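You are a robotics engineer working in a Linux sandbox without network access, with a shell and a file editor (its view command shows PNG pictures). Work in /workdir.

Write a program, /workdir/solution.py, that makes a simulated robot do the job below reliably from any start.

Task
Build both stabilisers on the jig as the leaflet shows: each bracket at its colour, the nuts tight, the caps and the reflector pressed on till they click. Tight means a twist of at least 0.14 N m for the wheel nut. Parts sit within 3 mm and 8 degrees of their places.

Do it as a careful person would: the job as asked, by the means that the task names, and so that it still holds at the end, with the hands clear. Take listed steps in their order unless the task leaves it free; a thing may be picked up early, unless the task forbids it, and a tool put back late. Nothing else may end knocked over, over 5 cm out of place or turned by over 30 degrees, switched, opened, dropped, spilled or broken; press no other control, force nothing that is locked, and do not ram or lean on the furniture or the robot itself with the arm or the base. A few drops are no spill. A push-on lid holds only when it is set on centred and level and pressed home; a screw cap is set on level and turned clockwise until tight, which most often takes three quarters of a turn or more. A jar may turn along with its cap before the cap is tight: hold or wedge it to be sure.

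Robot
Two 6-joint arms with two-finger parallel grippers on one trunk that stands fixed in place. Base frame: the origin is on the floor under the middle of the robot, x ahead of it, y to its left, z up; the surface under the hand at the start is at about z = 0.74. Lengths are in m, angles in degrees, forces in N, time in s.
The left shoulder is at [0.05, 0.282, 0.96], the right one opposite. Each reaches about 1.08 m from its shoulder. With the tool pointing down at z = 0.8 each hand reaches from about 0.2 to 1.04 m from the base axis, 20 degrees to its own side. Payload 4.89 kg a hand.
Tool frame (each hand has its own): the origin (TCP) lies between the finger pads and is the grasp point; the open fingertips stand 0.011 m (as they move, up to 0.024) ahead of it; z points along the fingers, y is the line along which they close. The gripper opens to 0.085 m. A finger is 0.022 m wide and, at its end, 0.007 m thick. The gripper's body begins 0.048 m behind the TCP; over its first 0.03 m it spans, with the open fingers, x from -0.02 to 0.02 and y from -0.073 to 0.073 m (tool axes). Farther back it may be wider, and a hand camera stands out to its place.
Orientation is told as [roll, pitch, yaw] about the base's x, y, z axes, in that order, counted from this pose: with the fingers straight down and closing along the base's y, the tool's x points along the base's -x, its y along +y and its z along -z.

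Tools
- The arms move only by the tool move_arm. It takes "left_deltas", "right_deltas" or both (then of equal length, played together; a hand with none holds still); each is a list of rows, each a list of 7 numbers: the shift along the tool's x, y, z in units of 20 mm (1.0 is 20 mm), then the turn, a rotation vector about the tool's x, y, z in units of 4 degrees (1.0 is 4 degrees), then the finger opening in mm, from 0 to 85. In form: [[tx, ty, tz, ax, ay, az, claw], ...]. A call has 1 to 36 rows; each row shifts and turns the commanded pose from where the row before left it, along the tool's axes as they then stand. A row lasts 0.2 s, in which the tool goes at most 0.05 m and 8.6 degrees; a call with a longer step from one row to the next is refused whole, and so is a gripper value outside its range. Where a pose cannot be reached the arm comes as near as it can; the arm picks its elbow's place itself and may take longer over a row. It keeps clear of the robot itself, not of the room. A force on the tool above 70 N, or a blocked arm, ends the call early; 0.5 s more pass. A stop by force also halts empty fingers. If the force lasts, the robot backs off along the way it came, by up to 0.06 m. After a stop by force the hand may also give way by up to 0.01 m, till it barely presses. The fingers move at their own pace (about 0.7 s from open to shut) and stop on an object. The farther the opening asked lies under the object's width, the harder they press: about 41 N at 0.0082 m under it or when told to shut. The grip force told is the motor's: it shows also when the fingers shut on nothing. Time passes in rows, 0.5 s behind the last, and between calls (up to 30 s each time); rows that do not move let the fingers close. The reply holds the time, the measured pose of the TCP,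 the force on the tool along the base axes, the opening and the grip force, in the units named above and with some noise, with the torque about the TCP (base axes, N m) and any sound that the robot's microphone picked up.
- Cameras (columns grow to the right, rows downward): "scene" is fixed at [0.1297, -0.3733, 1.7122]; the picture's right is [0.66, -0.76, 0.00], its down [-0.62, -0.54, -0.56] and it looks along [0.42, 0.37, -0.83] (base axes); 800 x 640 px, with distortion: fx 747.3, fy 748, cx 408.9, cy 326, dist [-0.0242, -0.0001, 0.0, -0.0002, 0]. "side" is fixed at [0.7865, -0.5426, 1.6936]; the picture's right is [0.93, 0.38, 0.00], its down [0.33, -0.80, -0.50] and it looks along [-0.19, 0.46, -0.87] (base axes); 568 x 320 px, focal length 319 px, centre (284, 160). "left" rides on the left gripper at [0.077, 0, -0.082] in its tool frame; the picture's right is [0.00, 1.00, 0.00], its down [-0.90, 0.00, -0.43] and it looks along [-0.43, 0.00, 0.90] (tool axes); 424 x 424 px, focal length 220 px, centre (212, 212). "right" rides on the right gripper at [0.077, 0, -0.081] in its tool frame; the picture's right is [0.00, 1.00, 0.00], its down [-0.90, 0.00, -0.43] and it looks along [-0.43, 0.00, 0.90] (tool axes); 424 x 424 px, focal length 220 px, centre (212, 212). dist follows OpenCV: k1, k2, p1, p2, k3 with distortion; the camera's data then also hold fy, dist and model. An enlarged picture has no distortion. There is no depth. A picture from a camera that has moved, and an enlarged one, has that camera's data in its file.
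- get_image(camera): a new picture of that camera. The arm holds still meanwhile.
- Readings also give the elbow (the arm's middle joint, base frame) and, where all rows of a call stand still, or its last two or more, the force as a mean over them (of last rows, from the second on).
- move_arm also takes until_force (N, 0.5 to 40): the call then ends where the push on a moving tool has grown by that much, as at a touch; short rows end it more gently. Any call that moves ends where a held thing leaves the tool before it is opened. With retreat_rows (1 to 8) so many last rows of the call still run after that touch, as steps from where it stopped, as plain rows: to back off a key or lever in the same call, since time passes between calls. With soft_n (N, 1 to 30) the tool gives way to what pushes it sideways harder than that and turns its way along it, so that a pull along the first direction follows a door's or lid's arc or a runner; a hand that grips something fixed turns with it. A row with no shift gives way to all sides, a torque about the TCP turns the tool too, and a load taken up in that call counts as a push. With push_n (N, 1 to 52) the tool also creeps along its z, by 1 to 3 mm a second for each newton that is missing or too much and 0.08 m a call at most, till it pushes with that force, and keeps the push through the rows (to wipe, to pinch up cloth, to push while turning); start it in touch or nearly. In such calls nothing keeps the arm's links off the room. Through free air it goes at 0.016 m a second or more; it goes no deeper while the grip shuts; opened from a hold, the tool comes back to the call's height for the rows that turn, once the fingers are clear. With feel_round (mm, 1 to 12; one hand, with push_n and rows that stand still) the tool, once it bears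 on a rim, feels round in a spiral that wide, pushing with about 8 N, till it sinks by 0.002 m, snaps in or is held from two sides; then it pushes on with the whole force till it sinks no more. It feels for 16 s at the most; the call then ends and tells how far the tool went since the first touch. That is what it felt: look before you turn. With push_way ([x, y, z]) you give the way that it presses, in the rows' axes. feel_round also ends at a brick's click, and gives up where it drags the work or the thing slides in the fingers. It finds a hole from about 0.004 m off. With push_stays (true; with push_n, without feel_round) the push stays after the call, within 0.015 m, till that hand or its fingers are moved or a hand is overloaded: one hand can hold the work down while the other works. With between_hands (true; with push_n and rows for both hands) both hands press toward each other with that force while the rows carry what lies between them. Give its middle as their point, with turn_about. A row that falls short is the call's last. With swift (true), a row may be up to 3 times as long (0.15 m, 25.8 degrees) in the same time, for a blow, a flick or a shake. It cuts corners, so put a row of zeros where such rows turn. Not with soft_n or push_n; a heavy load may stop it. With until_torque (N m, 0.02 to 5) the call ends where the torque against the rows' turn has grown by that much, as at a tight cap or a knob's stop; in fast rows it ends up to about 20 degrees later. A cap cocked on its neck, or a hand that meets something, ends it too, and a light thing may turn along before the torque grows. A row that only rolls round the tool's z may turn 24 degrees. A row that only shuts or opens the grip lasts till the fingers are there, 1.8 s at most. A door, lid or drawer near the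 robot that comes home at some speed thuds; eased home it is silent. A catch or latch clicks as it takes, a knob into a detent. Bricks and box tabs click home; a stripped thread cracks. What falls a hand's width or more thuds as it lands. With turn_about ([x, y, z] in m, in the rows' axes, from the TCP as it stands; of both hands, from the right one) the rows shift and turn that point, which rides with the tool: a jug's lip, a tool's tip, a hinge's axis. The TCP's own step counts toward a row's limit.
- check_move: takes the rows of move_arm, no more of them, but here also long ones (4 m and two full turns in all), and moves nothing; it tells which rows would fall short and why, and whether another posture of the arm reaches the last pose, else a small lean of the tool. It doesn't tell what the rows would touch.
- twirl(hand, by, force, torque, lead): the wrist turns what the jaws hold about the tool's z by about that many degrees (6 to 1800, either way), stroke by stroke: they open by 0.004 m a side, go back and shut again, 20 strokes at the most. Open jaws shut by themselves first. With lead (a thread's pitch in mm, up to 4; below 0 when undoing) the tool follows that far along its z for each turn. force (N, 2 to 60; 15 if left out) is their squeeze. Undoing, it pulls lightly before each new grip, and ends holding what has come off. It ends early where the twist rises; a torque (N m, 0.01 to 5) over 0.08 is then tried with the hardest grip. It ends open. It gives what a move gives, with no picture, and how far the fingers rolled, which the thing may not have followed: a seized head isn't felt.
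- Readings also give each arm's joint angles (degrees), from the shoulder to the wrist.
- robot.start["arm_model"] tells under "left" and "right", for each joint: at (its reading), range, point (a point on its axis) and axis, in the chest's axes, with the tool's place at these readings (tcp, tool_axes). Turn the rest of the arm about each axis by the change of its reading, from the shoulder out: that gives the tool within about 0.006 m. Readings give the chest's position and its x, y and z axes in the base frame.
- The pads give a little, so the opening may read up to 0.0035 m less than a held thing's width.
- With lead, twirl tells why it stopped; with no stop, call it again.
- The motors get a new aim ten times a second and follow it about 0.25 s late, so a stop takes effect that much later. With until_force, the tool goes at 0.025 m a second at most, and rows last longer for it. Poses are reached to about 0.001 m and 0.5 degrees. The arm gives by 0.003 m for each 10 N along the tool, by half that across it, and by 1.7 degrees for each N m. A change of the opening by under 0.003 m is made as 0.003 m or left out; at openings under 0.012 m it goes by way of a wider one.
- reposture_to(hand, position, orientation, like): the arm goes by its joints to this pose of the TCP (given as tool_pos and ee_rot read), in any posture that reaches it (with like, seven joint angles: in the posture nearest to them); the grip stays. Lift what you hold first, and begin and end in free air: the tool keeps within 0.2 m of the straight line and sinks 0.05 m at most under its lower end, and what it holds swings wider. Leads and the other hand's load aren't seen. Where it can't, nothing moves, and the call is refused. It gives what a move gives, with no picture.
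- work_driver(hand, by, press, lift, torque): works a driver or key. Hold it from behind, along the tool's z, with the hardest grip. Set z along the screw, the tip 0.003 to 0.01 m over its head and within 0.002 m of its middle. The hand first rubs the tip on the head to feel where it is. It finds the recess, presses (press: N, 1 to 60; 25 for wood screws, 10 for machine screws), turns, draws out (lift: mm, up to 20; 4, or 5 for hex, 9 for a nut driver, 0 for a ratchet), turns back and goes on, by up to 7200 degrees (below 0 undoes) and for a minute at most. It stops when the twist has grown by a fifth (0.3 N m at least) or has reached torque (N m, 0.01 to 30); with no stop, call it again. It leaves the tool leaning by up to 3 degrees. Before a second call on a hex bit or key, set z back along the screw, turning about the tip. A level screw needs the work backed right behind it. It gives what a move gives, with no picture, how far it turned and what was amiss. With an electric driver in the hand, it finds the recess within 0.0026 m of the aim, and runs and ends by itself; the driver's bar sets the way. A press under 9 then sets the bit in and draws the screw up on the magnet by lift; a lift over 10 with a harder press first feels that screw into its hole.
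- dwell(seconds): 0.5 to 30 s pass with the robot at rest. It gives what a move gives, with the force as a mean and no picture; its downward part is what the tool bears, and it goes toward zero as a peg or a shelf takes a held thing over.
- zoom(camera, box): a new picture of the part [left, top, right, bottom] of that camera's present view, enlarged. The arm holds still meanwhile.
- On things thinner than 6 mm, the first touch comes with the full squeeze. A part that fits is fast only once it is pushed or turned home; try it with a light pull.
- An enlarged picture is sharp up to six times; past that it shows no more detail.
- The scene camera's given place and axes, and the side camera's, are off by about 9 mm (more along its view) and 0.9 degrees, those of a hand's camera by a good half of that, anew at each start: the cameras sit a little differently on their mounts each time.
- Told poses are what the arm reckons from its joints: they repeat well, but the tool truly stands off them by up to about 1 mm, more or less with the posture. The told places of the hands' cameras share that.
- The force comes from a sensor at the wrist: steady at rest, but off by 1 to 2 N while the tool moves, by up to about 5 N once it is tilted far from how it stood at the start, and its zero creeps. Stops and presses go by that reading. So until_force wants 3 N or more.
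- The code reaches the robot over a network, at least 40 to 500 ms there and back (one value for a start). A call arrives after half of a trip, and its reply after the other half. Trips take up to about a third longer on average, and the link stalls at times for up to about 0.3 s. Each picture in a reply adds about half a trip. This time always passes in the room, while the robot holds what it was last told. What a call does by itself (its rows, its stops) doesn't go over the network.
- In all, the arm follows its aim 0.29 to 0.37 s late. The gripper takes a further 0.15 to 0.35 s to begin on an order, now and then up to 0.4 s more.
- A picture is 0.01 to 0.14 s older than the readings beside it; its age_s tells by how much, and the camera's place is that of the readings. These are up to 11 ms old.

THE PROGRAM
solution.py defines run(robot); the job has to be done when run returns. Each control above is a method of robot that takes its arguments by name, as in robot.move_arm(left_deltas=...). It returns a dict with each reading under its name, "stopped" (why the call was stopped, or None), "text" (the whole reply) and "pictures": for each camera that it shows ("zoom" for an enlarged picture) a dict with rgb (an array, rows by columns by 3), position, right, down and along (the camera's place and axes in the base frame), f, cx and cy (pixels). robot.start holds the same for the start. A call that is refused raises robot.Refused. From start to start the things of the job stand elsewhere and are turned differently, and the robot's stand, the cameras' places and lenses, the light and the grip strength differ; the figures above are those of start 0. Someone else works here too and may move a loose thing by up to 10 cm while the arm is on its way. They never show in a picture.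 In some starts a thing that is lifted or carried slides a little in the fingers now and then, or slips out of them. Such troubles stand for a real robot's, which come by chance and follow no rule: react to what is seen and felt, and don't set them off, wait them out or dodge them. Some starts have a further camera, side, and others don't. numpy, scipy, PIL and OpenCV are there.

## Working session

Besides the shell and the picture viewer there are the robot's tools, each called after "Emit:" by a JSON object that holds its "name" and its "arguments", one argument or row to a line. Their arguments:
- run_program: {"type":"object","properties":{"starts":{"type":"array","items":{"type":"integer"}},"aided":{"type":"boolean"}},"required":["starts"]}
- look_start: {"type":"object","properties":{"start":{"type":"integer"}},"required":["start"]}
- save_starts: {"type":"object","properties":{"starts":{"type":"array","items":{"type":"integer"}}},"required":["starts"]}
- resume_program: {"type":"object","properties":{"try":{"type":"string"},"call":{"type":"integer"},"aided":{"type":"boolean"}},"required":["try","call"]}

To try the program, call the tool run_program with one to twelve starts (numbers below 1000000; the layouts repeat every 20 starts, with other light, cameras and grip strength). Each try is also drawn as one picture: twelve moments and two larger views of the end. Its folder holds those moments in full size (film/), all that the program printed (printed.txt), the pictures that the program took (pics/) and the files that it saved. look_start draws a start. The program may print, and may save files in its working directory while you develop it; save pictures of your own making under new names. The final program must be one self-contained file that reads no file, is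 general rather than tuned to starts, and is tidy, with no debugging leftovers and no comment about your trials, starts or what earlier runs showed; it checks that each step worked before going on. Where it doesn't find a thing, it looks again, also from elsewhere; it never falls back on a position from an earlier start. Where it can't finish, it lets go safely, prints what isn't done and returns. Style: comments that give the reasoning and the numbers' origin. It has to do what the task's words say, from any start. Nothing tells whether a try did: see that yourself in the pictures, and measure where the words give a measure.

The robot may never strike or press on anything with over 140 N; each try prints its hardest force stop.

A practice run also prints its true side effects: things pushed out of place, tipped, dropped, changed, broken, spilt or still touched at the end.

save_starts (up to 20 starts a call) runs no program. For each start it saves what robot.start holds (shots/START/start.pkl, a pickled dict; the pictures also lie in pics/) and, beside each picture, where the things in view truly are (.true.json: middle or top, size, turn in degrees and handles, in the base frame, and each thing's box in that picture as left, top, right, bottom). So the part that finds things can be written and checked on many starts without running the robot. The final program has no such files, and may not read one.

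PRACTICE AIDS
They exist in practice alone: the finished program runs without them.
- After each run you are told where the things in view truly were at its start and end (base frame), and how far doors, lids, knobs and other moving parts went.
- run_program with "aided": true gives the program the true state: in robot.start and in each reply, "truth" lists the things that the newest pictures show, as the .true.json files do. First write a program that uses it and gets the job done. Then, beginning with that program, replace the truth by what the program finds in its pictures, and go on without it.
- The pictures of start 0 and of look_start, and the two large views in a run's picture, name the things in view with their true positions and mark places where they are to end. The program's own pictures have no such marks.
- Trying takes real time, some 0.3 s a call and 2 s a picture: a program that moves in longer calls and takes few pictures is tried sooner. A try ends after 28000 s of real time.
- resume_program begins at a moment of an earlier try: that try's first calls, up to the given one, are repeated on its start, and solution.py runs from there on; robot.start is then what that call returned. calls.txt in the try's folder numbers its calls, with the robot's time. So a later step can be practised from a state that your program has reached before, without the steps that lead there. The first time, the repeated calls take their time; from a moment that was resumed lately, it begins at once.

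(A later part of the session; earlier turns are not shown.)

Emit:
{"name": "run_program", "arguments": {
  "starts": [0,1,2,3,5,7,8,12,13,16]
}}

```text
start 0: the program ran to its end; ended at 2333 s after 1357 calls; force stops 0; side effects: none; picture: runs/020_start0/film.png
truly, at the start (base frame, m): wheel bolt middle [0.492, 0.188, 0.785], turned -99.0 degrees; green-banded bracket middle [0.628, 0.268, 0.77], turned 173.0 degrees; thick spacer middle [0.416, 0.317, 0.75], turned -104.0 degrees; wheel washer middle [0.507, 0.286, 0.759], turned -99.0 degrees; brass bush middle [0.474, 0.043, 0.755], turned -42.0 degrees; stabiliser wheel middle [0.75, 0.411, 0.755], turned 80.0 degrees; wheel washer middle [0.441, 0.195, 0.759], turned -99.0 degrees; wheel bolt middle [0.574, -0.15, 0.785], turned -93.0 degrees; red-banded bracket middle [0.65, -0.193, 0.77], turned -1.0 degrees; thick spacer middle [0.701, -0.132, 0.746], turned 102.0 degrees; wheel washer middle [0.568, -0.25, 0.759], turned -93.0 degrees; brass bush middle [0.603, 0.046, 0.763], turned 121.0 degrees; stabiliser wheel middle [0.818, -0.268, 0.755], turned 33.0 degrees; wheel washer middle [0.522, -0.147, 0.759], turned -93.0 degrees; wheel nut middle [0.448, 0.245, 0.763], turned -99.0 degrees; hub cap middle [0.366, 0.397, 0.754], turned -148.0 degrees
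truly, at the end (base frame, m): wheel bolt middle [0.695, 0.115, 0.824], turned -94.0 degrees; green-banded bracket middle [0.625, 0.114, 0.778], turned -89.0 degrees; wheel washer middle [0.695, 0.116, 0.813], turned -120.0 degrees; brass bush middle [0.694, -0.035, 0.829], turned -55.0 degrees; stabiliser wheel middle [0.696, 0.115, 0.829], turned 47.0 degrees; wheel washer middle [0.695, 0.115, 0.846], turned -114.0 degrees; wheel bolt middle [0.694, -0.035, 0.824], turned -154.0 degrees; red-banded bracket middle [0.623, -0.036, 0.778], turned -89.0 degrees; thick spacer middle [0.696, 0.115, 0.806], turned 118.0 degrees; wheel washer middle [0.694, -0.035, 0.846], turned -93.0 degrees; brass bush middle [0.695, 0.115, 0.829], turned 135.0 degrees; stabiliser wheel middle [0.695, -0.035, 0.829], turned 39.0 degrees; wheel washer middle [0.694, -0.035, 0.813], turned -90.0 degrees; hub cap middle [0.366, 0.397, 0.754], turned -148.0 degrees; wheel nut middle [0.694, -0.035, 0.852], turned -100.0 degrees; hub cap middle [0.696, 0.115, 0.85], turned 150.0 degrees
Setback: the bolt won't go on.
Setback: the bolt won't go on.
Setback: the spacer didn't come between the fingers.
Setback: the cap didn't come between the fingers.
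Setback: the cap didn't come between the fingers.
Setback: the cap didn't come between the fingers.
Setback: the cap didn't come between the fingers.
Setback: the cap didn't come between the fingers.
Setback: the cap didn't come between the fingers.
Setback: the cap didn't come between the fingers.
Setback: the cap didn't come between the fingers.
Setback: the cap didn't come between the fingers.
Setback: the cap didn't come between the fingers.
Setback: the cap didn't come between the fingers.
Setback: the cap didn't come between the fingers.
Setback: the cap didn't come between the fingers.
Setback: the cap didn't come between the fingers.
Setback: the cap didn't come between the fingers.
TO DO 2

start 1: the program ran to its end; ended at 941 s after 614 calls; force stops 0; side effects: sb inner1 is still touched; picture: runs/020_start1/film.png
truly, at the start (base frame, m): wheel bolt middle [0.577, 0.238, 0.785], turned -84.0 degrees; green-banded bracket middle [0.66, 0.255, 0.77], turned 180.0 degrees; thick spacer middle [0.459, 0.017, 0.746], turned -11.0 degrees; wheel washer middle [0.566, 0.337, 0.759], turned -84.0 degrees; brass bush middle [0.461, 0.118, 0.755], turned -95.0 degrees; stabiliser wheel middle [0.793, 0.429, 0.755], turned -121.0 degrees; wheel washer middle [0.525, 0.232, 0.759], turned -84.0 degrees; wheel bolt middle [0.566, -0.15, 0.785], turned -90.0 degrees; red-banded bracket middle [0.69, -0.2, 0.77], turned 1.0 degrees; thick spacer middle [0.607, 0.085, 0.754], turned 146.0 degrees; wheel washer middle [0.566, -0.25, 0.759], turned -90.0 degrees; brass bush middle [0.431, -0.114, 0.755], turned 164.0 degrees; stabiliser wheel middle [0.841, -0.298, 0.755], turned -97.0 degrees; wheel washer middle [0.514, -0.15, 0.759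], turned -90.0 degrees; wheel nut middle [0.52, 0.282, 0.763], turned -84.0 degrees; hub cap middle [0.468, 0.398, 0.759], turned 171.0 degrees
truly, at the end (base frame, m): wheel bolt middle [0.695, -0.035, 0.824], turned -29.0 degrees; green-banded bracket middle [0.624, 0.115, 0.778], turned -90.0 degrees; thick spacer middle [0.695, 0.115, 0.806], turned 4.0 degrees; wheel washer middle [0.566, 0.337, 0.794], turned -84.0 degrees; brass bush middle [0.695, 0.116, 0.829], turned -90.0 degrees; stabiliser wheel middle [0.694, 0.115, 0.829], turned -154.0 degrees; wheel washer middle [0.696, 0.115, 0.813], turned -90.0 degrees; wheel bolt middle [0.695, 0.115, 0.824], turned -93.0 degrees; red-banded bracket middle [0.625, -0.035, 0.778], turned -90.0 degrees; thick spacer middle [0.696, -0.035, 0.806], turned 98.0 degrees; wheel washer middle [0.566, -0.25, 0.759], turned -90.0 degrees; brass bush middle [0.696, -0.035, 0.829], turned 166.0 degrees; stabiliser wheel middle [0.696, -0.035, 0.829], turned -84.0 degrees; wheel washer middle [0.696, -0.035, 0.813], turned -90.0 degrees; wheel nut middle [0.52, 0.282, 0.763], turned -84.0 degrees; hub cap middle [0.468, 0.398, 0.759], turned 171.0 degrees
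Setback: the bolt won't go on.
Setback: the washer sits too askew in the fingers.
Setback: no room to set the washer down.
Setback: no room to set the washer down.
Setback: no room to set the washer down.
Setback: no room to set the washer down.
Setback: no room to set the washer down.
Setback: no room to set the washer down.
Setback: no room to set the washer down.
Setback: no room to set the washer down.
Setback: no room to set the washer down.
Setback: no room to set the washer down.
Setback: no room to set the washer down.
Setback: no room to set the washer down.
Setback: no room to set the washer down.
Setback: no room to set the washer down.
Setback: no room to set the washer down.
Setback: no room to set the washer down.
Setback: no room to set the washer down.
Setback: no room to set the washer down.
Setback: no room to set the washer down.
Setback: no room to set the washer down.
Setback: no room to set the washer down.
Setback: no room to set the washer down.
Setback: no room to set the washer down.
Setback: no room to set the washer down.
Setback: no room to set the washer down.
Setback: no room to set the washer down.
Setback: no room to set the washer down.
Setback: no room to set the washer down.
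Setback: no room to set the washer down.
The left hand stays where it is: no room to set the washer down.
TO DO 7

start 2: the program ran to its end; ended at 846 s after 485 calls; force stops 0; side effects: sb inner1 is still touched; picture: runs/020_start2/film.png
truly, at the start (base frame, m): wheel bolt middle [0.56, 0.181, 0.785], turned -91.0 degrees; green-banded bracket middle [0.749, 0.262, 0.77], turned -146.0 degrees; thick spacer middle [0.48, -0.114, 0.746], turned -147.0 degrees; wheel washer middle [0.562, 0.281, 0.759], turned -91.0 degrees; brass bush middle [0.622, 0.405, 0.755], turned 71.0 degrees; stabiliser wheel middle [0.932, 0.307, 0.755], turned 94.0 degrees; wheel washer middle [0.508, 0.182, 0.759], turned -91.0 degrees; wheel bolt middle [0.616, -0.191, 0.785], turned -84.0 degrees; red-banded bracket middle [0.745, -0.274, 0.77], turned -8.0 degrees; thick spacer middle [0.693, -0.145, 0.75], turned 3.0 degrees; wheel washer middle [0.626, -0.29, 0.759], turned -84.0 degrees; brass bush middle [0.546, -0.06, 0.755], turned 120.0 degrees; stabiliser wheel middle [0.897, -0.362, 0.755], turned -3.0 degrees; wheel washer middle [0.565, -0.196, 0.759], turned -84.0 degrees; wheel nut middle [0.509, 0.232, 0.763], turned -91.0 degrees; hub cap middle [0.469, 0.35, 0.759], turned 12.0 degrees
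truly, at the end (base frame, m): wheel bolt middle [0.744, 0.065, 0.824], turned -89.0 degrees; green-banded bracket middle [0.673, 0.065, 0.778], turned -89.0 degrees; thick spacer middle [0.744, 0.066, 0.806], turned -119.0 degrees; wheel washer middle [0.562, 0.281, 0.794], turned -91.0 degrees; brass bush middle [0.744, -0.085, 0.829], turned 37.0 degrees; stabiliser wheel middle [0.744, 0.065, 0.829], turned 85.0 degrees; wheel washer middle [0.744, 0.065, 0.813], turned -90.0 degrees; wheel bolt middle [0.744, -0.085, 0.824], turned -87.0 degrees; red-banded bracket middle [0.673, -0.085, 0.778], turned -90.0 degrees; thick spacer middle [0.745, -0.084, 0.806], turned 22.0 degrees; wheel washer middle [0.626, -0.29, 0.759], turned -84.0 degrees; brass bush middle [0.744, 0.066, 0.829], turned 144.0 degrees; stabiliser wheel middle [0.744, -0.085, 0.829], turned 18.0 degrees; wheel washer middle [0.744, -0.085, 0.813], turned -75.0 degrees; wheel nut middle [0.509, 0.232, 0.763], turned -91.0 degrees; hub cap middle [0.469, 0.35, 0.759], turned 12.0 degrees
Setback: the washer sits too askew in the fingers.
Setback: no room to set the washer down.
Setback: no room to set the washer down.
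Setback: no room to set the washer down.
Setback: no room to set the washer down.
Setback: no room to set the washer down.
Setback: no room to set the washer down.
Setback: no room to set the washer down.
Setback: no room to set the washer down.
Setback: no room to set the washer down.
Setback: no room to set the washer down.
Setback: no room to set the washer down.
Setback: no room to set the washer down.
Setback: no room to set the washer down.
Setback: no room to set the washer down.
Setback: no room to set the washer down.
Setback: no room to set the washer down.
Setback: no room to set the washer down.
Setback: no room to set the washer down.
Setback: no room to set the washer down.
Setback: no room to set the washer down.
Setback: no room to set the washer down.
Setback: no room to set the washer down.
Setback: no room to set the washer down.
Setback: no room to set the washer down.
Setback: no room to set the washer down.
Setback: no room to set the washer down.
Setback: no room to set the washer down.
Setback: no room to set the washer down.
Setback: no room to set the washer down.
The left hand stays where it is: no room to set the washer down.
TO DO 7

start 3: the program ran to its end; ended at 2097 s after 1150 calls; force stops 0; side effects: none; picture: runs/020_start3/film.png
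truly, at the start (base frame, m): wheel bolt middle [0.652, 0.063, 0.785], turned -94.0 degrees; green-banded bracket middle [0.742, 0.106, 0.77], turned -172.0 degrees; thick spacer middle [0.664, -0.069, 0.754], turned -43.0 degrees; wheel washer middle [0.658, 0.163, 0.759], turned -94.0 degrees; brass bush middle [0.586, -0.084, 0.755], turned 121.0 degrees; stabiliser wheel middle [0.95, 0.238, 0.755], turned 83.0 degrees; wheel washer middle [0.6, 0.067, 0.759], turned -94.0 degrees; wheel bolt middle [0.666, -0.3, 0.785], turned -90.0 degrees; red-banded bracket middle [0.742, -0.335, 0.77], turned 12.0 degrees; thick spacer middle [0.522, -0.143, 0.746], turned 1.0 degrees; wheel washer middle [0.666, -0.4, 0.759], turned -90.0 degrees; brass bush middle [0.73, -0.485, 0.755], turned 21.0 degrees; stabiliser wheel middle [0.873, -0.472, 0.755], turned 93.0 degrees; wheel washer middle [0.614, -0.3, 0.759], turned -90.0 degrees; wheel nut middle [0.603, 0.117, 0.763], turned -94.0 degrees; hub cap middle [0.405, 0.13, 0.754], turned -142.0 degrees
truly, at the end (base frame, m): wheel bolt middle [0.794, -0.035, 0.824], turned -91.0 degrees; green-banded bracket middle [0.723, -0.035, 0.778], turned -90.0 degrees; thick spacer middle [0.794, -0.034, 0.806], turned -23.0 degrees; wheel washer middle [0.794, -0.035, 0.813], turned -124.0 degrees; brass bush middle [0.794, -0.186, 0.829], turned -60.0 degrees; stabiliser wheel middle [0.794, -0.035, 0.829], turned 52.0 degrees; wheel washer middle [0.534, -0.173, 0.741], turned -121.0 degrees; wheel bolt middle [0.795, -0.185, 0.824], turned -91.0 degrees; red-banded bracket middle [0.724, -0.185, 0.778], turned -90.0 degrees; thick spacer middle [0.795, -0.185, 0.806], turned -14.0 degrees; wheel washer middle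 [0.794, -0.035, 0.846], turned -107.0 degrees; brass bush middle [0.794, -0.035, 0.829], turned 56.0 degrees; stabiliser wheel middle [0.795, -0.186, 0.829], turned 116.0 degrees; wheel washer middle [0.795, -0.185, 0.813], turned -75.0 degrees; wheel nut middle [0.603, 0.117, 0.763], turned -94.0 degrees; hub cap middle [0.405, 0.13, 0.754], turned -142.0 degrees
Setback: the bolt won't go on.
Setback: the spacer slipped out of the fingers.
Setback: the red bracket can't be got at.
Setback: the red bracket can't be got at.
Setback: the washer won't go on.
Setback: the bush slipped out of the fingers.
Setback: the washer didn't come between the fingers.
Setback: no way to take the washer as it lies.
Setback: the washer can't be got at.
Setback: the washer can't be got at.
Setback: the washer can't be got at.
Setback: the washer can't be got at.
Setback: no way to take the washer as it lies.
Setback: the washer can't be got at.
Setback: the washer can't be got at.
Setback: no way to take the washer as it lies.
Setback: the washer can't be got at.
Setback: the washer can't be got at.
Setback: no way to take the washer as it lies.
Setback: the washer can't be got at.
Setback: the washer can't be got at.
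Setback: the washer can't be got at.
Setback: no way to take the washer as it lies.
Setback: the washer can't be got at.
Setback: the washer can't be got at.
TO DO 6

start 5: the program ran to its end; ended at 744 s after 482 calls; force stops 0; side effects: sb outer1 is still touched; picture: runs/020_start5/film.png
truly, at the start (base frame, m): wheel bolt middle [0.674, 0.132, 0.785], turned -81.0 degrees; green-banded bracket middle [0.829, 0.321, 0.77], turned -165.0 degrees; thick spacer middle [0.859, 0.195, 0.746], turned -94.0 degrees; wheel washer middle [0.658, 0.231, 0.759], turned -81.0 degrees; brass bush middle [0.891, 0.084, 0.763], turned 38.0 degrees; stabiliser wheel middle [1.035, 0.408, 0.755], turned 131.0 degrees; wheel washer middle [0.622, 0.124, 0.759], turned -81.0 degrees; wheel bolt middle [0.779, -0.168, 0.785], turned -92.0 degrees; red-banded bracket middle [0.856, -0.231, 0.77], turned -3.0 degrees; thick spacer middle [0.851, -0.41, 0.746], turned 123.0 degrees; wheel washer middle [0.775, -0.268, 0.759], turned -92.0 degrees; brass bush middle [0.771, -0.406, 0.755], turned 81.0 degrees; stabiliser wheel middle [1.028, -0.298, 0.755], turned 63.0 degrees; wheel washer middle [0.727, -0.166, 0.759], turned -92.0 degrees; wheel nut middle [0.615, 0.174, 0.763], turned -81.0 degrees; hub cap middle [0.605, 0.308, 0.761], turned -160.0 degrees
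truly, at the end (base frame, m): wheel bolt middle [0.895, 0.115, 0.824], turned -89.0 degrees; green-banded bracket middle [0.824, 0.116, 0.778], turned -90.0 degrees; thick spacer middle [0.894, 0.115, 0.806], turned -105.0 degrees; wheel washer middle [0.894, 0.115, 0.813], turned -89.0 degrees; brass bush middle [0.894, 0.116, 0.829], turned 117.0 degrees; stabiliser wheel middle [0.894, 0.116, 0.829], turned 112.0 degrees; wheel washer middle [0.622, 0.124, 0.794], turned -81.0 degrees; wheel bolt middle [0.894, -0.035, 0.824], turned -92.0 degrees; red-banded bracket middle [0.823, -0.035, 0.778], turned -90.0 degrees; thick spacer middle [0.894, -0.034, 0.806], turned 138.0 degrees; wheel washer middle [0.775, -0.267, 0.759], turned -92.0 degrees; brass bush middle [0.894, -0.034, 0.829], turned 128.0 degrees; stabiliser wheel middle [0.895, -0.034, 0.829], turned 68.0 degrees; wheel washer middle [0.894, -0.034, 0.813], turned -60.0 degrees; wheel nut middle [0.615, 0.174, 0.763], turned -81.0 degrees; hub cap middle [0.605, 0.309, 0.761], turned -160.0 degrees
Setback: the washer sits too askew in the fingers.
Setback: no room to set the washer down.
Setback: no room to set the washer down.
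Setback: no room to set the washer down.
Setback: no room to set the washer down.
Setback: no room to set the washer down.
Setback: no room to set the washer down.
Setback: no room to set the washer down.
Setback: no room to set the washer down.
Setback: no room to set the washer down.
Setback: no room to set the washer down.
Setback: no room to set the washer down.
Setback: no room to set the washer down.
Setback: no room to set the washer down.
Setback: no room to set the washer down.
Setback: no room to set the washer down.
Setback: no room to set the washer down.
Setback: no room to set the washer down.
Setback: no room to set the washer down.
Setback: no room to set the washer down.
Setback: no room to set the washer down.
Setback: no room to set the washer down.
Setback: no room to set the washer down.
Setback: no room to set the washer down.
Setback: no room to set the washer down.
Setback: no room to set the washer down.
Setback: no room to set the washer down.
Setback: no room to set the washer down.
Setback: no room to set the washer down.
Setback: no room to set the washer down.
The left hand stays where it is: no room to set the washer down.
TO DO 7

start 7: the program ran to its end; ended at 679 s after 469 calls; force stops 0; side effects: sb inner1 is still touched; picture: runs/020_start7/film.png
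truly, at the start (base frame, m): wheel bolt middle [0.566, 0.28, 0.785], turned -90.0 degrees; green-banded bracket middle [0.534, 0.198, 0.761], turned 109.0 degrees; thick spacer middle [0.424, 0.109, 0.746], turned -154.0 degrees; wheel washer middle [0.566, 0.38, 0.759], turned -90.0 degrees; brass bush middle [0.581, 0.339, 0.765], turned -8.0 degrees; stabiliser wheel middle [0.769, 0.376, 0.755], turned -85.0 degrees; wheel washer middle [0.514, 0.28, 0.759], turned -90.0 degrees; wheel bolt middle [0.57, -0.095, 0.785], turned -101.0 degrees; red-banded bracket middle [0.653, -0.142, 0.77], turned -2.0 degrees; thick spacer middle [0.465, 0.005, 0.746], turned -157.0 degrees; wheel washer middle [0.55, -0.193, 0.759], turned -101.0 degrees; brass bush middle [0.4, 0.026, 0.755], turned 106.0 degrees; stabiliser wheel middle [0.829, -0.286, 0.755], turned 145.0 degrees; wheel washer middle [0.519, -0.085, 0.759], turned -101.0 degrees; wheel nut middle [0.514, 0.33, 0.763], turned -90.0 degrees; hub cap middle [0.363, 0.338, 0.754], turned 127.0 degrees
truly, at the end (base frame, m): wheel bolt middle [0.694, 0.165, 0.824], turned -90.0 degrees; green-banded bracket middle [0.624, 0.165, 0.778], turned -90.0 degrees; thick spacer middle [0.694, 0.165, 0.806], turned -140.0 degrees; wheel washer middle [0.566, 0.38, 0.793], turned -90.0 degrees; brass bush middle [0.694, 0.165, 0.829], turned -25.0 degrees; stabiliser wheel middle [0.694, 0.166, 0.829], turned -114.0 degrees; wheel washer middle [0.694, 0.165, 0.813], turned -106.0 degrees; wheel bolt middle [0.694, 0.015, 0.824], turned -88.0 degrees; red-banded bracket middle [0.623, 0.015, 0.778], turned -90.0 degrees; thick spacer middle [0.694, 0.015, 0.806], turned -159.0 degrees; wheel washer middle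 [0.55, -0.193, 0.759], turned -101.0 degrees; brass bush middle [0.694, 0.015, 0.829], turned 92.0 degrees; stabiliser wheel middle [0.693, 0.015, 0.829], turned 178.0 degrees; wheel washer middle [0.694, 0.015, 0.813], turned -90.0 degrees; wheel nut middle [0.514, 0.33, 0.763], turned -90.0 degrees; hub cap middle [0.363, 0.338, 0.754], turned 127.0 degrees
Setback: the washer sits too askew in the fingers.
Setback: no room to set the washer down.
Setback: no room to set the washer down.
Setback: no room to set the washer down.
Setback: no room to set the washer down.
Setback: no room to set the washer down.
Setback: no room to set the washer down.
Setback: no room to set the washer down.
Setback: no room to set the washer down.
Setback: no room to set the washer down.
Setback: no room to set the washer down.
Setback: no room to set the washer down.
Setback: no room to set the washer down.
Setback: no room to set the washer down.
Setback: no room to set the washer down.
Setback: no room to set the washer down.
Setback: no room to set the washer down.
Setback: no room to set the washer down.
Setback: no room to set the washer down.
Setback: no room to set the washer down.
Setback: no room to set the washer down.
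Setback: no room to set the washer down.
Setback: no room to set the washer down.
Setback: no room to set the washer down.
Setback: no room to set the washer down.
Setback: no room to set the washer down.
Setback: no room to set the washer down.
Setback: no room to set the washer down.
Setback: no room to set the washer down.
Setback: no room to set the washer down.
The left hand stays where it is: no room to set the washer down.
TO DO 7

start 8: the program ran to its end; ended at 1283 s after 829 calls; force stops 0; side effects: sb inner2 is still touched; picture: runs/020_start8/film.png
truly, at the start (base frame, m): wheel bolt middle [0.621, 0.0, 0.785], turned -94.0 degrees; green-banded bracket middle [0.779, 0.198, 0.77], turned -159.0 degrees; thick spacer middle [0.782, -0.069, 0.754], turned -140.0 degrees; wheel washer middle [0.627, 0.1, 0.759], turned -94.0 degrees; brass bush middle [0.691, 0.103, 0.755], turned 124.0 degrees; stabiliser wheel middle [0.928, 0.339, 0.755], turned -60.0 degrees; wheel washer middle [0.569, 0.004, 0.759], turned -94.0 degrees; wheel bolt middle [0.73, -0.243, 0.785], turned -91.0 degrees; red-banded bracket middle [0.845, -0.246, 0.756], turned 5.0 degrees; thick spacer middle [0.773, 0.027, 0.754], turned 40.0 degrees; wheel washer middle [0.728, -0.343, 0.759], turned -91.0 degrees; brass bush middle [0.651, -0.482, 0.755], turned -140.0 degrees; stabiliser wheel middle [0.992, -0.426, 0.755], turned -53.0 degrees; wheel washer middle [0.678, -0.242, 0.759], turned -91.0 degrees; wheel nut middle [0.572, 0.053, 0.763], turned -94.0 degrees; hub cap middle [0.585, 0.176, 0.764], turned -63.0 degrees
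truly, at the end (base frame, m): wheel bolt middle [0.844, 0.016, 0.824], turned -90.0 degrees; green-banded bracket middle [0.773, 0.016, 0.778], turned -90.0 degrees; thick spacer middle [0.844, 0.016, 0.806], turned -137.0 degrees; wheel washer middle [0.845, 0.016, 0.813], turned -90.0 degrees; brass bush middle [0.844, -0.135, 0.829], turned 120.0 degrees; stabiliser wheel middle [0.845, 0.016, 0.829], turned -87.0 degrees; wheel washer middle [0.844, 0.016, 0.846], turned -78.0 degrees; wheel bolt middle [0.844, -0.135, 0.824], turned -89.0 degrees; red-banded bracket middle [0.774, -0.135, 0.778], turned -90.0 degrees; thick spacer middle [0.844, -0.135, 0.806], turned -5.0 degrees; wheel washer middle [0.729, -0.342, 0.794], turned -91.0 degrees; stabiliser wheel middle [0.844, -0.135, 0.829], turned -23.0 degrees; wheel washer middle [0.844, -0.135, 0.813], turned -74.0 degrees; wheel nut middle [0.572, 0.053, 0.763], turned -94.0 degrees; hub cap middle [0.585, 0.176, 0.764], turned -63.0 degrees; wheel nut middle [0.677, -0.292, 0.763], turned -91.0 degrees
Setback: the bush slipped out of the fingers.
Setback: the wheel slipped out of the fingers.
Setback: the wheel won't go on.
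Setback: the bush has come off its seat.
Setback: the washer sits too askew in the fingers.
Setback: no room to set the washer down.
Setback: no room to set the washer down.
Setback: no room to set the washer down.
Setback: no room to set the washer down.
Setback: no room to set the washer down.
Setback: no room to set the washer down.
Setback: no room to set the washer down.
Setback: no room to set the washer down.
Setback: no room to set the washer down.
Setback: no room to set the washer down.
Setback: no room to set the washer down.
Setback: no room to set the washer down.
Setback: no room to set the washer down.
Setback: no room to set the washer down.
Setback: no room to set the washer down.
Setback: no room to set the washer down.
Setback: no room to set the washer down.
Setback: no room to set the washer down.
Setback: no room to set the washer down.
Setback: no room to set the washer down.
Setback: no room to set the washer down.
Setback: no room to set the washer down.
Setback: no room to set the washer down.
Setback: no room to set the washer down.
Setback: no room to set the washer down.
Setback: no room to set the washer down.
Setback: no room to set the washer down.
Setback: no room to set the washer down.
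Setback: no room to set the washer down.
The right hand stays where it is: no room to set the washer down.
TO DO 6

start 12: the program ran to its end; ended at 1436 s after 704 calls; force stops 0; side effects: none; picture: runs/020_start12/film.png
truly, at the start (base frame, m): wheel bolt middle [0.643, 0.232, 0.785], turned -56.0 degrees; green-banded bracket middle [0.774, 0.358, 0.77], turned 161.0 degrees; thick spacer middle [0.635, 0.118, 0.746], turned -33.0 degrees; wheel washer middle [0.587, 0.315, 0.759], turned -56.0 degrees; brass bush middle [0.64, 0.275, 0.765], turned 45.0 degrees; stabiliser wheel middle [0.953, 0.429, 0.755], turned -78.0 degrees; wheel washer middle [0.6, 0.203, 0.759], turned -56.0 degrees; wheel bolt middle [0.609, 0.002, 0.785], turned -88.0 degrees; red-banded bracket middle [0.713, -0.163, 0.77], turned 3.0 degrees; thick spacer middle [0.565, -0.288, 0.746], turned -137.0 degrees; wheel washer middle [0.612, -0.098, 0.759], turned -88.0 degrees; brass bush middle [0.66, -0.054, 0.748], turned -179.0 degrees; stabiliser wheel middle [0.871, -0.266, 0.755], turned -156.0 degrees; wheel washer middle [0.557, 0.0, 0.759], turned -88.0 degrees; wheel nut middle [0.572, 0.244, 0.763], turned -56.0 degrees; hub cap middle [0.521, 0.289, 0.764], turned 40.0 degrees
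truly, at the end (base frame, m): wheel bolt middle [0.845, 0.165, 0.824], turned -34.0 degrees; green-banded bracket middle [0.775, 0.164, 0.778], turned -89.0 degrees; thick spacer middle [0.846, 0.165, 0.806], turned -37.0 degrees; wheel washer middle [0.846, 0.165, 0.846], turned -75.0 degrees; brass bush middle [0.846, 0.166, 0.829], turned 51.0 degrees; stabiliser wheel middle [0.846, 0.166, 0.829], turned -101.0 degrees; wheel washer middle [0.846, 0.165, 0.813], turned -59.0 degrees; wheel bolt middle [0.845, 0.015, 0.824], turned -95.0 degrees; red-banded bracket middle [0.775, 0.015, 0.778], turned -90.0 degrees; thick spacer middle [0.845, 0.015, 0.806], turned -108.0 degrees; wheel washer middle [0.846, 0.015, 0.813], turned -91.0 degrees; brass bush middle [0.845, 0.015, 0.829], turned 141.0 degrees; stabiliser wheel middle [0.845, 0.015, 0.829], turned -129.0 degrees; wheel washer middle [0.845, 0.015, 0.846], turned -109.0 degrees; wheel nut middle [0.845, 0.165, 0.852], turned -70.0 degrees; hub cap middle [0.846, 0.166, 0.85], turned 28.0 degrees
TO DO 0

start 13: the program ran to its end; ended at 975 s after 473 calls; force stops 0; side effects: none; picture: runs/020_start13/film.png
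truly, at the start (base frame, m): wheel bolt middle [0.444, 0.035, 0.785], turned -92.0 degrees; green-banded bracket middle [0.619, 0.198, 0.77], turned -162.0 degrees; thick spacer middle [0.571, -0.119, 0.754], turned -135.0 degrees; wheel washer middle [0.446, 0.135, 0.759], turned -92.0 degrees; brass bush middle [0.598, 0.358, 0.755], turned 60.0 degrees; stabiliser wheel middle [0.783, 0.249, 0.755], turned -61.0 degrees; wheel washer middle [0.392, 0.037, 0.759], turned -92.0 degrees; wheel bolt middle [0.566, -0.25, 0.785], turned -90.0 degrees; red-banded bracket middle [0.629, -0.195, 0.754], turned -91.0 degrees; thick spacer middle [0.643, -0.093, 0.754], turned 30.0 degrees; wheel washer middle [0.566, -0.35, 0.759], turned -90.0 degrees; brass bush middle [0.74, -0.21, 0.755], turned 144.0 degrees; stabiliser wheel middle [0.803, -0.406, 0.755], turned 161.0 degrees; wheel washer middle [0.514, -0.25, 0.759], turned -90.0 degrees; wheel nut middle [0.393, 0.087, 0.763], turned -92.0 degrees; hub cap middle [0.368, 0.227, 0.759], turned -19.0 degrees
truly, at the end (base frame, m): wheel bolt middle [0.394, -0.076, 0.747], turned -31.0 degrees; green-banded bracket middle [0.619, 0.198, 0.77], turned -162.0 degrees; thick spacer middle [0.571, -0.119, 0.754], turned -135.0 degrees; wheel washer middle [0.446, 0.135, 0.759], turned -92.0 degrees; brass bush middle [0.598, 0.358, 0.755], turned 60.0 degrees; stabiliser wheel middle [0.783, 0.249, 0.755], turned -61.0 degrees; wheel washer middle [0.392, 0.037, 0.759], turned -92.0 degrees; wheel bolt middle [0.695, 0.015, 0.824], turned -86.0 degrees; red-banded bracket middle [0.629, -0.195, 0.754], turned -91.0 degrees; thick spacer middle [0.643, -0.093, 0.754], turned 30.0 degrees; wheel washer middle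 [0.566, -0.35, 0.759], turned -90.0 degrees; brass bush middle [0.74, -0.21, 0.755], turned 144.0 degrees; stabiliser wheel middle [0.803, -0.406, 0.755], turned 161.0 degrees; wheel washer middle [0.514, -0.25, 0.759], turned -90.0 degrees; wheel nut middle [0.393, 0.087, 0.763], turned -92.0 degrees; hub cap middle [0.368, 0.227, 0.759], turned -19.0 degrees
Setback: the bolt isn't on its seat.
Setback: the bolt is no longer where it was.
Setback: the bolt is no longer where it was.
Setback: the bolt is no longer where it was.
Setback: the bolt is no longer where it was.
Setback: the bolt is no longer where it was.
Setback: the bolt is no longer where it was.
Setback: the bolt is no longer where it was.
Setback: the bolt is no longer where it was.
Setback: the bolt is no longer where it was.
Setback: the bolt is no longer where it was.
TO DO 18

start 16: the program ran to its end; ended at 832 s after 527 calls; force stops 0; side effects: sb inner1 is still touched; picture: runs/020_start16/film.png
truly, at the start (base frame, m): wheel bolt middle [0.666, 0.13, 0.785], turned -90.0 degrees; green-banded bracket middle [0.78, 0.164, 0.77], turned 174.0 degrees; thick spacer middle [0.582, 0.038, 0.746], turned 24.0 degrees; wheel washer middle [0.666, 0.23, 0.759], turned -90.0 degrees; brass bush middle [0.668, 0.025, 0.763], turned 31.0 degrees; stabiliser wheel middle [0.943, 0.312, 0.755], turned 103.0 degrees; wheel washer middle [0.614, 0.13, 0.759], turned -90.0 degrees; wheel bolt middle [0.522, -0.112, 0.785], turned -54.0 degrees; red-banded bracket middle [0.713, -0.33, 0.77], turned -2.0 degrees; thick spacer middle [0.581, -0.308, 0.75], turned -170.0 degrees; wheel washer middle [0.581, -0.193, 0.759], turned -54.0 degrees; brass bush middle [0.782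, -0.08, 0.763], turned -82.0 degrees; stabiliser wheel middle [0.861, -0.346, 0.755], turned -37.0 degrees; wheel washer middle [0.48, -0.142, 0.759], turned -54.0 degrees; wheel nut middle [0.614, 0.18, 0.763], turned -90.0 degrees; hub cap middle [0.542, 0.245, 0.754], turned -124.0 degrees
truly, at the end (base frame, m): wheel bolt middle [0.794, 0.015, 0.824], turned -92.0 degrees; green-banded bracket middle [0.724, 0.014, 0.778], turned -90.0 degrees; thick spacer middle [0.795, 0.014, 0.806], turned 29.0 degrees; wheel washer middle [0.666, 0.23, 0.794], turned -90.0 degrees; brass bush middle [0.794, -0.135, 0.829], turned -2.0 degrees; stabiliser wheel middle [0.794, 0.015, 0.829], turned 82.0 degrees; wheel washer middle [0.794, 0.014, 0.813], turned -90.0 degrees; wheel bolt middle [0.794, -0.135, 0.824], turned -88.0 degrees; red-banded bracket middle [0.724, -0.135, 0.778], turned -90.0 degrees; thick spacer middle [0.795, -0.135, 0.806], turned -177.0 degrees; wheel washer middle [0.794, -0.136, 0.813], turned -45.0 degrees; brass bush middle [0.794, 0.014, 0.829], turned -21.0 degrees; stabiliser wheel middle [0.794, -0.136, 0.829], turned -14.0 degrees; wheel washer middle [0.48, -0.142, 0.759], turned -54.0 degrees; wheel nut middle [0.614, 0.18, 0.763], turned -90.0 degrees; hub cap middle [0.542, 0.245, 0.754], turned -124.0 degrees
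Setback: the washer sits too askew in the fingers.
Setback: no room to set the washer down.
Setback: no room to set the washer down.
Setback: no room to set the washer down.
Setback: no room to set the washer down.
Setback: no room to set the washer down.
Setback: no room to set the washer down.
Setback: no room to set the washer down.
Setback: no room to set the washer down.
Setback: no room to set the washer down.
Setback: no room to set the washer down.
Setback: no room to set the washer down.
Setback: no room to set the washer down.
Setback: no room to set the washer down.
Setback: no room to set the washer down.
Setback: no room to set the washer down.
Setback: no room to set the washer down.
Setback: no room to set the washer down.
Setback: no room to set the washer down.
Setback: no room to set the washer down.
Setback: no room to set the washer down.
Setback: no room to set the washer down.
Setback: no room to set the washer down.
Setback: no room to set the washer down.
Setback: no room to set the washer down.
Setback: no room to set the washer down.
Setback: no room to set the washer down.
Setback: no room to set the washer down.
Setback: no room to set the washer down.
Setback: no room to set the washer down.
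The left hand stays where it is: no room to set the washer down.
TO DO 7
```

```bash
cd /workdir; for s in 1 2 5 7 16 8; do echo == $s; grep -B9 -m1 "too askew" runs/020_start$s/log.txt | cut -c1-220; done
```

```text
== 1
 593  910.8    > move_arm {'until_force': 5.0} | stopped in row the force on the tool changed by  [] [696.6 -34.8 860.8] F [-0.7, -0.2, 1.0] M [0.01, -0.1, 0.01] 0.0312 5.8
 593  910.8  lowered: short 0.54 F [-0.7 -0.2  1. ] at [696.6 -34.8 860.8] posture [169.24  -5.77]
 599  917.8  measure wheel [696.69 -34.83 813.5 ] ax[ 0.19 -0.29] s0.72 moved [0.6  0.05 0.57] 
 599  917.8  == move: washer 1  [cp 599] cpu 143 real 1118
 604  927.2  measure bolt [695.22 114.33 788.67] ax[-0.27  0.3 ] s0.80 yaw -60.9 moved [-0.56  0.12 -0.17] 
 608  931.7  measure washer [566.6  337.38 757.05] ax[-0.25  1.23] s0.77 moved [-0.12 -0.09 -1.11] 
 608  931.7  pick washer left cost 0.00 open 38 [567.13 337.48 778.18] tilt 1 posture [215.77   0.17]
 614  940.4  in hand [ 0.09 -0.06 20.75] lean [ 0.01 -0.36] s0.63 moved 0.09 w 28.0
 614  940.4  == put on left  [cp 614] cpu 145 real 1139
 614  940.4  !! TROUBLE the washer sits too askew in the fingers
== 2
 464  809.8    > move_arm {'until_force': 5.0} | stopped in row the force on the tool changed by  [] [743.5 -84.7 859.1] F [1.0, -0.3, 1.6] M [0.06, 0.11, 0.01] 0.0315 1.2
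 464  809.8  lowered: short 0.49 F [ 1.  -0.3  1.6] at [743.5 -84.7 859.1] posture [152.87  -1.22]
 470  818.0  measure wheel [744.63 -84.93 813.85] ax[0.01 0.18] s0.71 moved [ 0.49 -0.59  0.78] 
 470  818.0  == move: washer 1  [cp 470] cpu 128 real 1057
 475  829.1  measure bolt [744.16  65.23 789.03] ax[ 0.03 -0.11] s0.74 yaw 120.3 moved [-0.25  0.14 -0.28] 
 479  834.3  measure washer [562.15 280.49 757.87] ax[-1.63 -0.08] s0.74 moved [ 0.34 -0.77 -0.18] 
 479  834.3  pick washer left cost 0.00 open 38 [562.11 281.09 778.78] tilt 2 posture [215.84  -1.82]
 485  845.4  in hand [-0.8  -0.11 20.37] lean [-0.07 -0.31] s0.59 moved 0.19 w 28.1
 485  845.4  == put on left  [cp 485] cpu 130 real 1081
 485  845.4  !! TROUBLE the washer sits too askew in the fingers
== 5
 461  711.0    > move_arm {'until_force': 5.0} | stopped in row the force on the tool changed by  [] [891.3 -35.4 861.1] F [0.4, 0.2, -1.2] M [-0.01, -0.05, -0.04] 0.0312 1.9
 461  711.0  lowered: short -0.19 F [ 0.4  0.2 -1.2] at [891.3 -35.4 861.1] posture [82.21 -1.87]
 467  718.9  measure wheel [894.41 -34.52 812.82] ax[ 0.31 -0.32] s0.61 moved [-0.12 -0.05 -0.27] 
 467  718.9  == move: washer 1  [cp 467] cpu 154 real 1000
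 472  730.9  measure bolt [893.77 114.49 789.07] ax[-0.01  0.31] s0.88 yaw 120.6 moved [-0.31 -0.06  0.22] 
 476  734.5  measure washer [621.99 123.48 757.41] ax[-0.99 -0.24] s0.78 moved [ 0.53 -0.46 -0.32] 
 476  734.5  pick washer left cost 0.51 open 38 [621.87 123.85 778.42] tilt 1 posture [295.34  -6.15]
 482  743.9  in hand [ 0.08  0.04 20.23] lean [-0.03  1.01] s0.66 moved 1.83 w 28.0
 482  743.9  == put on left  [cp 482] cpu 159 real 1023
 482  743.9  !! TROUBLE the washer sits too askew in the fingers
== 7
 448  647.9    > move_arm {'until_force': 5.0} | stopped in row the force on the tool changed by  [] [693.1  16.  859.9] F [1.0, 0.9, 1.6] M [-0.14, 0.15, 0.0] 0.0316 -5.4
 448  647.9  lowered: short 0.40 F [1.  0.9 1.6] at [693.1  16.  859.9] posture [144.53   5.42]
 454  654.8  measure wheel [692.99  15.78 812.27] ax[-0.81  0.15] s0.69 moved [-0.38 -0.62 -1.01] 
 454  654.8  == move: washer 1  [cp 454] cpu 128 real 866
 459  664.6  measure bolt [694.67 164.87 787.72] ax[-0.19 -0.  ] s0.70 yaw 120.0 moved [-0.36  0.04 -0.38] 
 463  669.4  measure washer [566.71 380.36 755.99] ax[ 0.35 -0.29] s0.80 moved [-0.31  0.11 -2.06] 
 463  669.4  pick washer left cost 0.40 open 38 [566.58 380.22 778.45] tilt 0 posture [203.32   4.94]
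 469  679.4  in hand [-1.11 -0.01 20.98] lean [-0.05 -2.26] s0.64 moved 2.44 w 26.8
 469  679.4  == put on left  [cp 469] cpu 131 real 891
 469  679.4  !! TROUBLE the washer sits too askew in the fingers
== 16
 506  797.2    > move_arm {'until_force': 5.0} | stopped in row the force on the tool changed by  [] [ 794.7 -135.3  860.3] F [-0.7, 0.0, 0.8] M [-0.03, -0.09, 0.01] 0.0316 -3.7
 506  797.2  lowered: short 0.16 F [-0.7  0.   0.8] at [ 794.7 -135.3  860.3] posture [126.98   3.69]
 512  804.5  measure wheel [ 794.97 -135.    814.47] ax[0.07 0.05] s0.74 moved [ 0.43 -0.31  0.49] 
 512  804.5  == move: washer 1  [cp 512] cpu 118 real 1022
 517  815.7  measure bolt [794.19  14.03 789.02] ax[-0.02  0.25] s0.77 yaw 119.7 moved [-0.69 -0.03 -0.17] 
 521  820.9  measure washer [666.49 229.58 757.51] ax[-1.93 -0.2 ] s0.75 moved [ 0.31 -0.29 -0.42] 
 521  820.9  pick washer left cost 0.04 open 38 [666.35 230.33 778.61] tilt 2 posture [296.04 -25.72]
 527  831.4  in hand [ 0.28  0.11 20.79] lean [-0.24  0.  ] s0.56 moved 0.15 w 28.1
 527  831.4  == put on left  [cp 527] cpu 120 real 1045
 527  831.4  !! TROUBLE the washer sits too askew in the fingers
== 8
 808 1251.5    > move_arm {'until_force': 5.0} | stopped in row the force on the tool changed by  [] [844.   15.8 867.6] F [0.6, -0.2, 1.0] M [0.02, 0.08, 0.02] 0.0279 3.6
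 808 1251.5  lowered: short 1.60 F [ 0.6 -0.2  1. ] at [844.   15.8 867.6] posture [30.39  3.5 ]
 814 1257.6  measure washer [844.14  15.72 844.73] ax[-0.03  0.48] s0.66 moved [-0.6  -0.16  0.03] 
 814 1257.6  == move: washer -1  [cp 814] cpu 299 real 1650
 819 1267.5  measure bolt [ 844.05 -134.26  789.44] ax[0.28 0.35] s0.73 yaw -59.5 moved [ 0.02 -0.09 -0.76] 
 823 1272.5  measure washer [ 729.03 -342.3   757.89] ax[ 0.66 -0.04] s0.72 moved [ 1.09  0.18 -0.26] 
 823 1272.5  pick washer right cost 0.03 open 38 [ 729.04 -342.55  778.85] tilt 1 posture [253.98 -25.59]
 829 1283.1  in hand [-1.13  0.26 20.78] lean [ 0.01 -0.31] s0.62 moved 0.54 w 27.9
 829 1283.1  == put on right  [cp 829] cpu 300 real 1670
 829 1283.1  !! TROUBLE the washer sits too askew in the fingers
```

```bash
cd /workdir && grep -v "move_arm\|settle" runs/020_start13/log.txt | cut -c1-200 | head -90
```

```text
   0    0.0  == move: bolt 1  [cp 0] cpu 1 real 0
 104   48.5  stock: short [] weak []
 104   48.5  == move: bolt 1  [cp 104] cpu 49 real 289
 109   88.5  measure jig [695.01 -60.15 740.04] ax[ 0. -0.] s0.63 yaw 0.0 moved [-0.52 -0.67  0.04] 
 113   93.2  measure bolt [443.65  35.06 749.58] ax[-0.1  -0.08] s0.78 yaw 117.2 moved [-0.38 -0.97 -0.46] 
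 113   93.2  pick bolt left cost 0.00 open 20 [443.54  35.19 816.1 ] tilt 0 posture [247.02  -2.05]
 120  102.7  in hand [-1.67  0.08 79.35] lean [-0.1   1.74] s0.58 moved 14.34 w 9.2
 120  102.7  == put on left  [cp 120] cpu 53 real 322
 122  107.7  in hand [-1.56  0.05 79.26] lean [-0.01  1.92] s0.68 moved 0.17 w 9.2
 129  118.4  lowered: short 2.69 F [0.7 0.1 0.9] at [692.7  16.4 870.3] posture [168.49 -11.12]
 132  123.7  lowered: short 2.49 F [0.5 0.  0.8] at [692.4  16.6 870.1] posture [169.35 -11.13]
 138  130.8  measure bolt [695.01  14.85 788.44] ax[0. 0.] s0.24 yaw 120.2 moved [0. 0. 0.] FAILED
 138  130.8  !! TROUBLE the bolt isn't on its seat
 138  130.8  == move: bolt 1 lost ['bolt']  [cp 138] cpu 55 real 343
 138  130.8  find again bolt [695.01  14.85 788.44] ax[0. 0.] s0.24 yaw 120.2
 148  143.1  found bolt [774.19 -56.5  748.89] ax[-87.13 -31.19] s0.49 yaw -160.3
 148  143.1  == move: bolt 1  [cp 148] cpu 89 real 390
 152  177.7  measure jig [695.15 -59.96 740.13] ax[-0.01 -0.  ] s0.66 yaw 0.0 moved [0.13 0.19 0.09] 
 156  181.6  measure bolt [ 565.97 -250.31  750.15] ax[-0.18  0.1 ] s0.73 yaw -64.4 moved [-0.15 -0.99  0.31] 
 156  181.6  pick bolt left cost 0.01 open 20 [ 566.08 -250.1   816.64] tilt 0 posture [81.78  9.25]
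 162  192.6  in hand [ 0.31  0.13 65.86] lean [-0.1  -0.32] s0.64 moved 0.35 w 9.2
 162  192.6  == put on left  [cp 162] cpu 91 real 416
 164  196.2  in hand [ 0.16  0.09 65.89] lean [-0.08 -0.43] s0.65 moved 0.16 w 9.2
 167  201.7  lowered: short 0.80 F [0.6 0.3 1.3] at [695.3  15.  855.2] posture [159.35  -8.11]
 173  209.1  measure bolt [694.78  14.85 788.65] ax[-0.18  0.01] s0.71 yaw -58.3 moved [-0.33 -0.2   0.13] 
 173  209.1  == move: bolt -1  [cp 173] cpu 92 real 429
 173  209.1  put aside bolt [774.19 -56.5  748.89] ax[-87.13 -31.19] s0.49 yaw -160.3
 177  239.4  measure bolt [772.49 -57.98 749.91] ax[-89.58 -31.8 ] s0.47 yaw -160.4 moved [-1.7  -1.48  1.02] 
 177  239.4  pick bolt left cost 6.03 open 20 [756.94 -14.37 765.32] tilt 0 posture [105.77 -47.86]
 179  256.0  !! TROUBLE the bolt is no longer where it was
 179  256.0  == move: bolt -1 lost ['bolt']  [cp 179] cpu 132 real 546
 179  256.0  find again bolt [772.49 -57.98 749.91] ax[-89.58 -31.8 ] s0.47 yaw -160.4
 189  265.4  found bolt [774.35 -56.67 748.43] ax[-86.39 -31.14] s0.45 yaw -160.2
 189  265.4  == move: bolt -1  [cp 189] cpu 167 real 618
 189  265.4  put aside bolt [774.35 -56.67 748.43] ax[-86.39 -31.14] s0.45 yaw -160.2
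 193  300.8  measure bolt [772.46 -57.89 750.32] ax[-89.64 -32.01] s0.45 yaw -160.3 moved [-1.89 -1.21  1.89] 
 193  300.8  pick bolt left cost 7.54 open 20 [756.73 -14.35 765.62] tilt 0 posture [106.8  -47.66]
 195  317.1  !! TROUBLE the bolt is no longer where it was
 195  317.1  == move: bolt -1 lost ['bolt']  [cp 195] cpu 206 real 718
 195  317.1  find again bolt [772.46 -57.89 750.32] ax[-89.64 -32.01] s0.45 yaw -160.3
 205  326.7  found bolt [774.07 -56.51 748.51] ax[-86.9 -31.2] s0.46 yaw -160.2
 205  326.7  == move: bolt -1  [cp 205] cpu 237 real 769
 205  326.7  put aside bolt [774.07 -56.51 748.51] ax[-86.9 -31.2] s0.46 yaw -160.2
 209  361.8  measure bolt [772.63 -57.97 750.52] ax[-89.88 -32.03] s0.45 yaw -160.4 moved [-1.44 -1.47  2.  ] 
 209  361.8  pick bolt left cost 9.07 open 20 [757.01 -14.42 765.6 ] tilt 0 posture [105.93 -47.76]
 211  378.6  !! TROUBLE the bolt is no longer where it was
 211  378.6  == move: bolt -1 lost ['bolt']  [cp 211] cpu 276 real 847
 211  378.6  find again bolt [772.63 -57.97 750.52] ax[-89.88 -32.03] s0.45 yaw -160.4
 221  388.3  found bolt [774.23 -56.55 748.6 ] ax[-86.86 -31.06] s0.45 yaw -160.3
 221  388.3  == move: bolt -1  [cp 221] cpu 310 real 913
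 221  388.3  put aside bolt [774.23 -56.55 748.6 ] ax[-86.86 -31.06] s0.45 yaw -160.3
 225  423.5  measure bolt [772.5  -57.83 750.19] ax[-89.67 -31.97] s0.46 yaw -160.3 moved [-1.73 -1.28  1.59] 
 225  423.5  pick bolt left cost 10.54 open 20 [756.84 -14.28 765.48] tilt 0 posture [106.42 -47.73]
 227  440.5  !! TROUBLE the bolt is no longer where it was
 227  440.5  == move: bolt -1 lost ['bolt']  [cp 227] cpu 349 real 996
 227  440.5  find again bolt [772.5  -57.83 750.19] ax[-89.67 -31.97] s0.46 yaw -160.3
 237  450.4  found bolt [774.24 -56.65 748.82] ax[-86.83 -30.76] s0.46 yaw -160.5
 237  450.4  == move: bolt -1  [cp 237] cpu 378 real 1037
 237  450.4  put aside bolt [774.24 -56.65 748.82] ax[-86.83 -30.76] s0.46 yaw -160.5
 241  485.7  measure bolt [772.46 -58.08 750.2 ] ax[-90.04 -31.11] s0.44 yaw -161.0 moved [-1.78 -1.43  1.38] 
 241  485.7  pick bolt left cost 12.05 open 20 [757.5  -14.28 765.42] tilt 0 posture [103.5  -48.56]
 243  501.8  !! TROUBLE the bolt is no longer where it was
 243  501.8  == move: bolt -1 lost ['bolt']  [cp 243] cpu 416 real 1106
 243  501.8  find again bolt [772.46 -58.08 750.2 ] ax[-90.04 -31.11] s0.44 yaw -161.0
 253  511.5  found bolt [774.12 -56.53 748.64] ax[-86.86 -31.29] s0.45 yaw -160.2
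 253  511.5  == move: bolt -1  [cp 253] cpu 445 real 1146
 253  511.5  put aside bolt [774.12 -56.53 748.64] ax[-86.86 -31.29] s0.45 yaw -160.2
 257  546.6  measure bolt [772.36 -58.02 749.76] ax[-89.38 -31.7 ] s0.48 yaw -160.4 moved [-1.76 -1.49  1.12] 
 257  546.6  pick bolt left cost 13.50 open 20 [756.73 -14.42 765.37] tilt 0 posture [106.71 -47.79]
 263  569.2  in hand [-46.78   0.1   15.42] lean [ -0.45 -94.79] s0.54 moved 0.35 w 9.5
 263  569.2  set down bolt
 267  580.4  == move: bolt -1 lost ['bolt']  [cp 267] cpu 481 real 1226
 267  580.4  find again bolt [ 441.24 -105.59  745.14] ax[-19.85 -34.49] s0.00 yaw -119.9
 278  595.8  found bolt [ 434.2  -101.25  749.09] ax[-46.27 -80.99] s0.56 yaw 65.6
 278  595.8  == move: bolt -1  [cp 278] cpu 484 real 1243
 278  595.8  put aside bolt [ 434.2  -101.25  749.09] ax[-46.27 -80.99] s0.56 yaw 65.6
 283  609.9  measure bolt [ 434.12 -102.12  747.45] ax[-46.17 -81.46] s0.46 yaw 66.6 moved [-0.07 -0.87 -1.64] 
 283  609.9  pick bolt left cost 3.61 open 20 [373.97 -67.89 766.25] tilt 45 posture [163.38  14.76]
 285  616.2  !! TROUBLE the bolt is no longer where it was
 285  616.2  == move: bolt -1 lost ['bolt']  [cp 285] cpu 491 real 1264
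 285  616.2  find again bolt [ 434.12 -102.12  747.45] ax[-46.17 -81.46] s0.46 yaw 66.6
 296  629.3  found bolt [ 434.32 -101.11  748.89] ax[-45.94 -80.78] s0.57 yaw -119.6
 296  629.3  == move: bolt -1  [cp 296] cpu 494 real 1281
 296  629.3  put aside bolt [ 434.32 -101.11  748.89] ax[-45.94 -80.78] s0.57 yaw -119.6
 301  644.3  measure bolt [ 434.53 -102.13  747.65] ax[-46.26 -81.06] s0.50 yaw -119.7 moved [ 0.21 -1.02 -1.24] 
 301  644.3  pick bolt left cost 4.75 open 20 [389.88 -76.45 768.41] tilt 20 posture [220.8   14.95]
 307  658.0  in hand [-42.55   0.28  36.6 ] lean [ -0.16 -73.23] s0.68 moved 0.54 w 9.5
 307  658.0  set down bolt
 311  668.3  == move: bolt -1 lost ['bolt']  [cp 311] cpu 503 real 1319
 311  668.3  find again bolt [431.53 -98.95 741.73] ax[ -9.24 -15.95] s0.00 yaw -120.0
```

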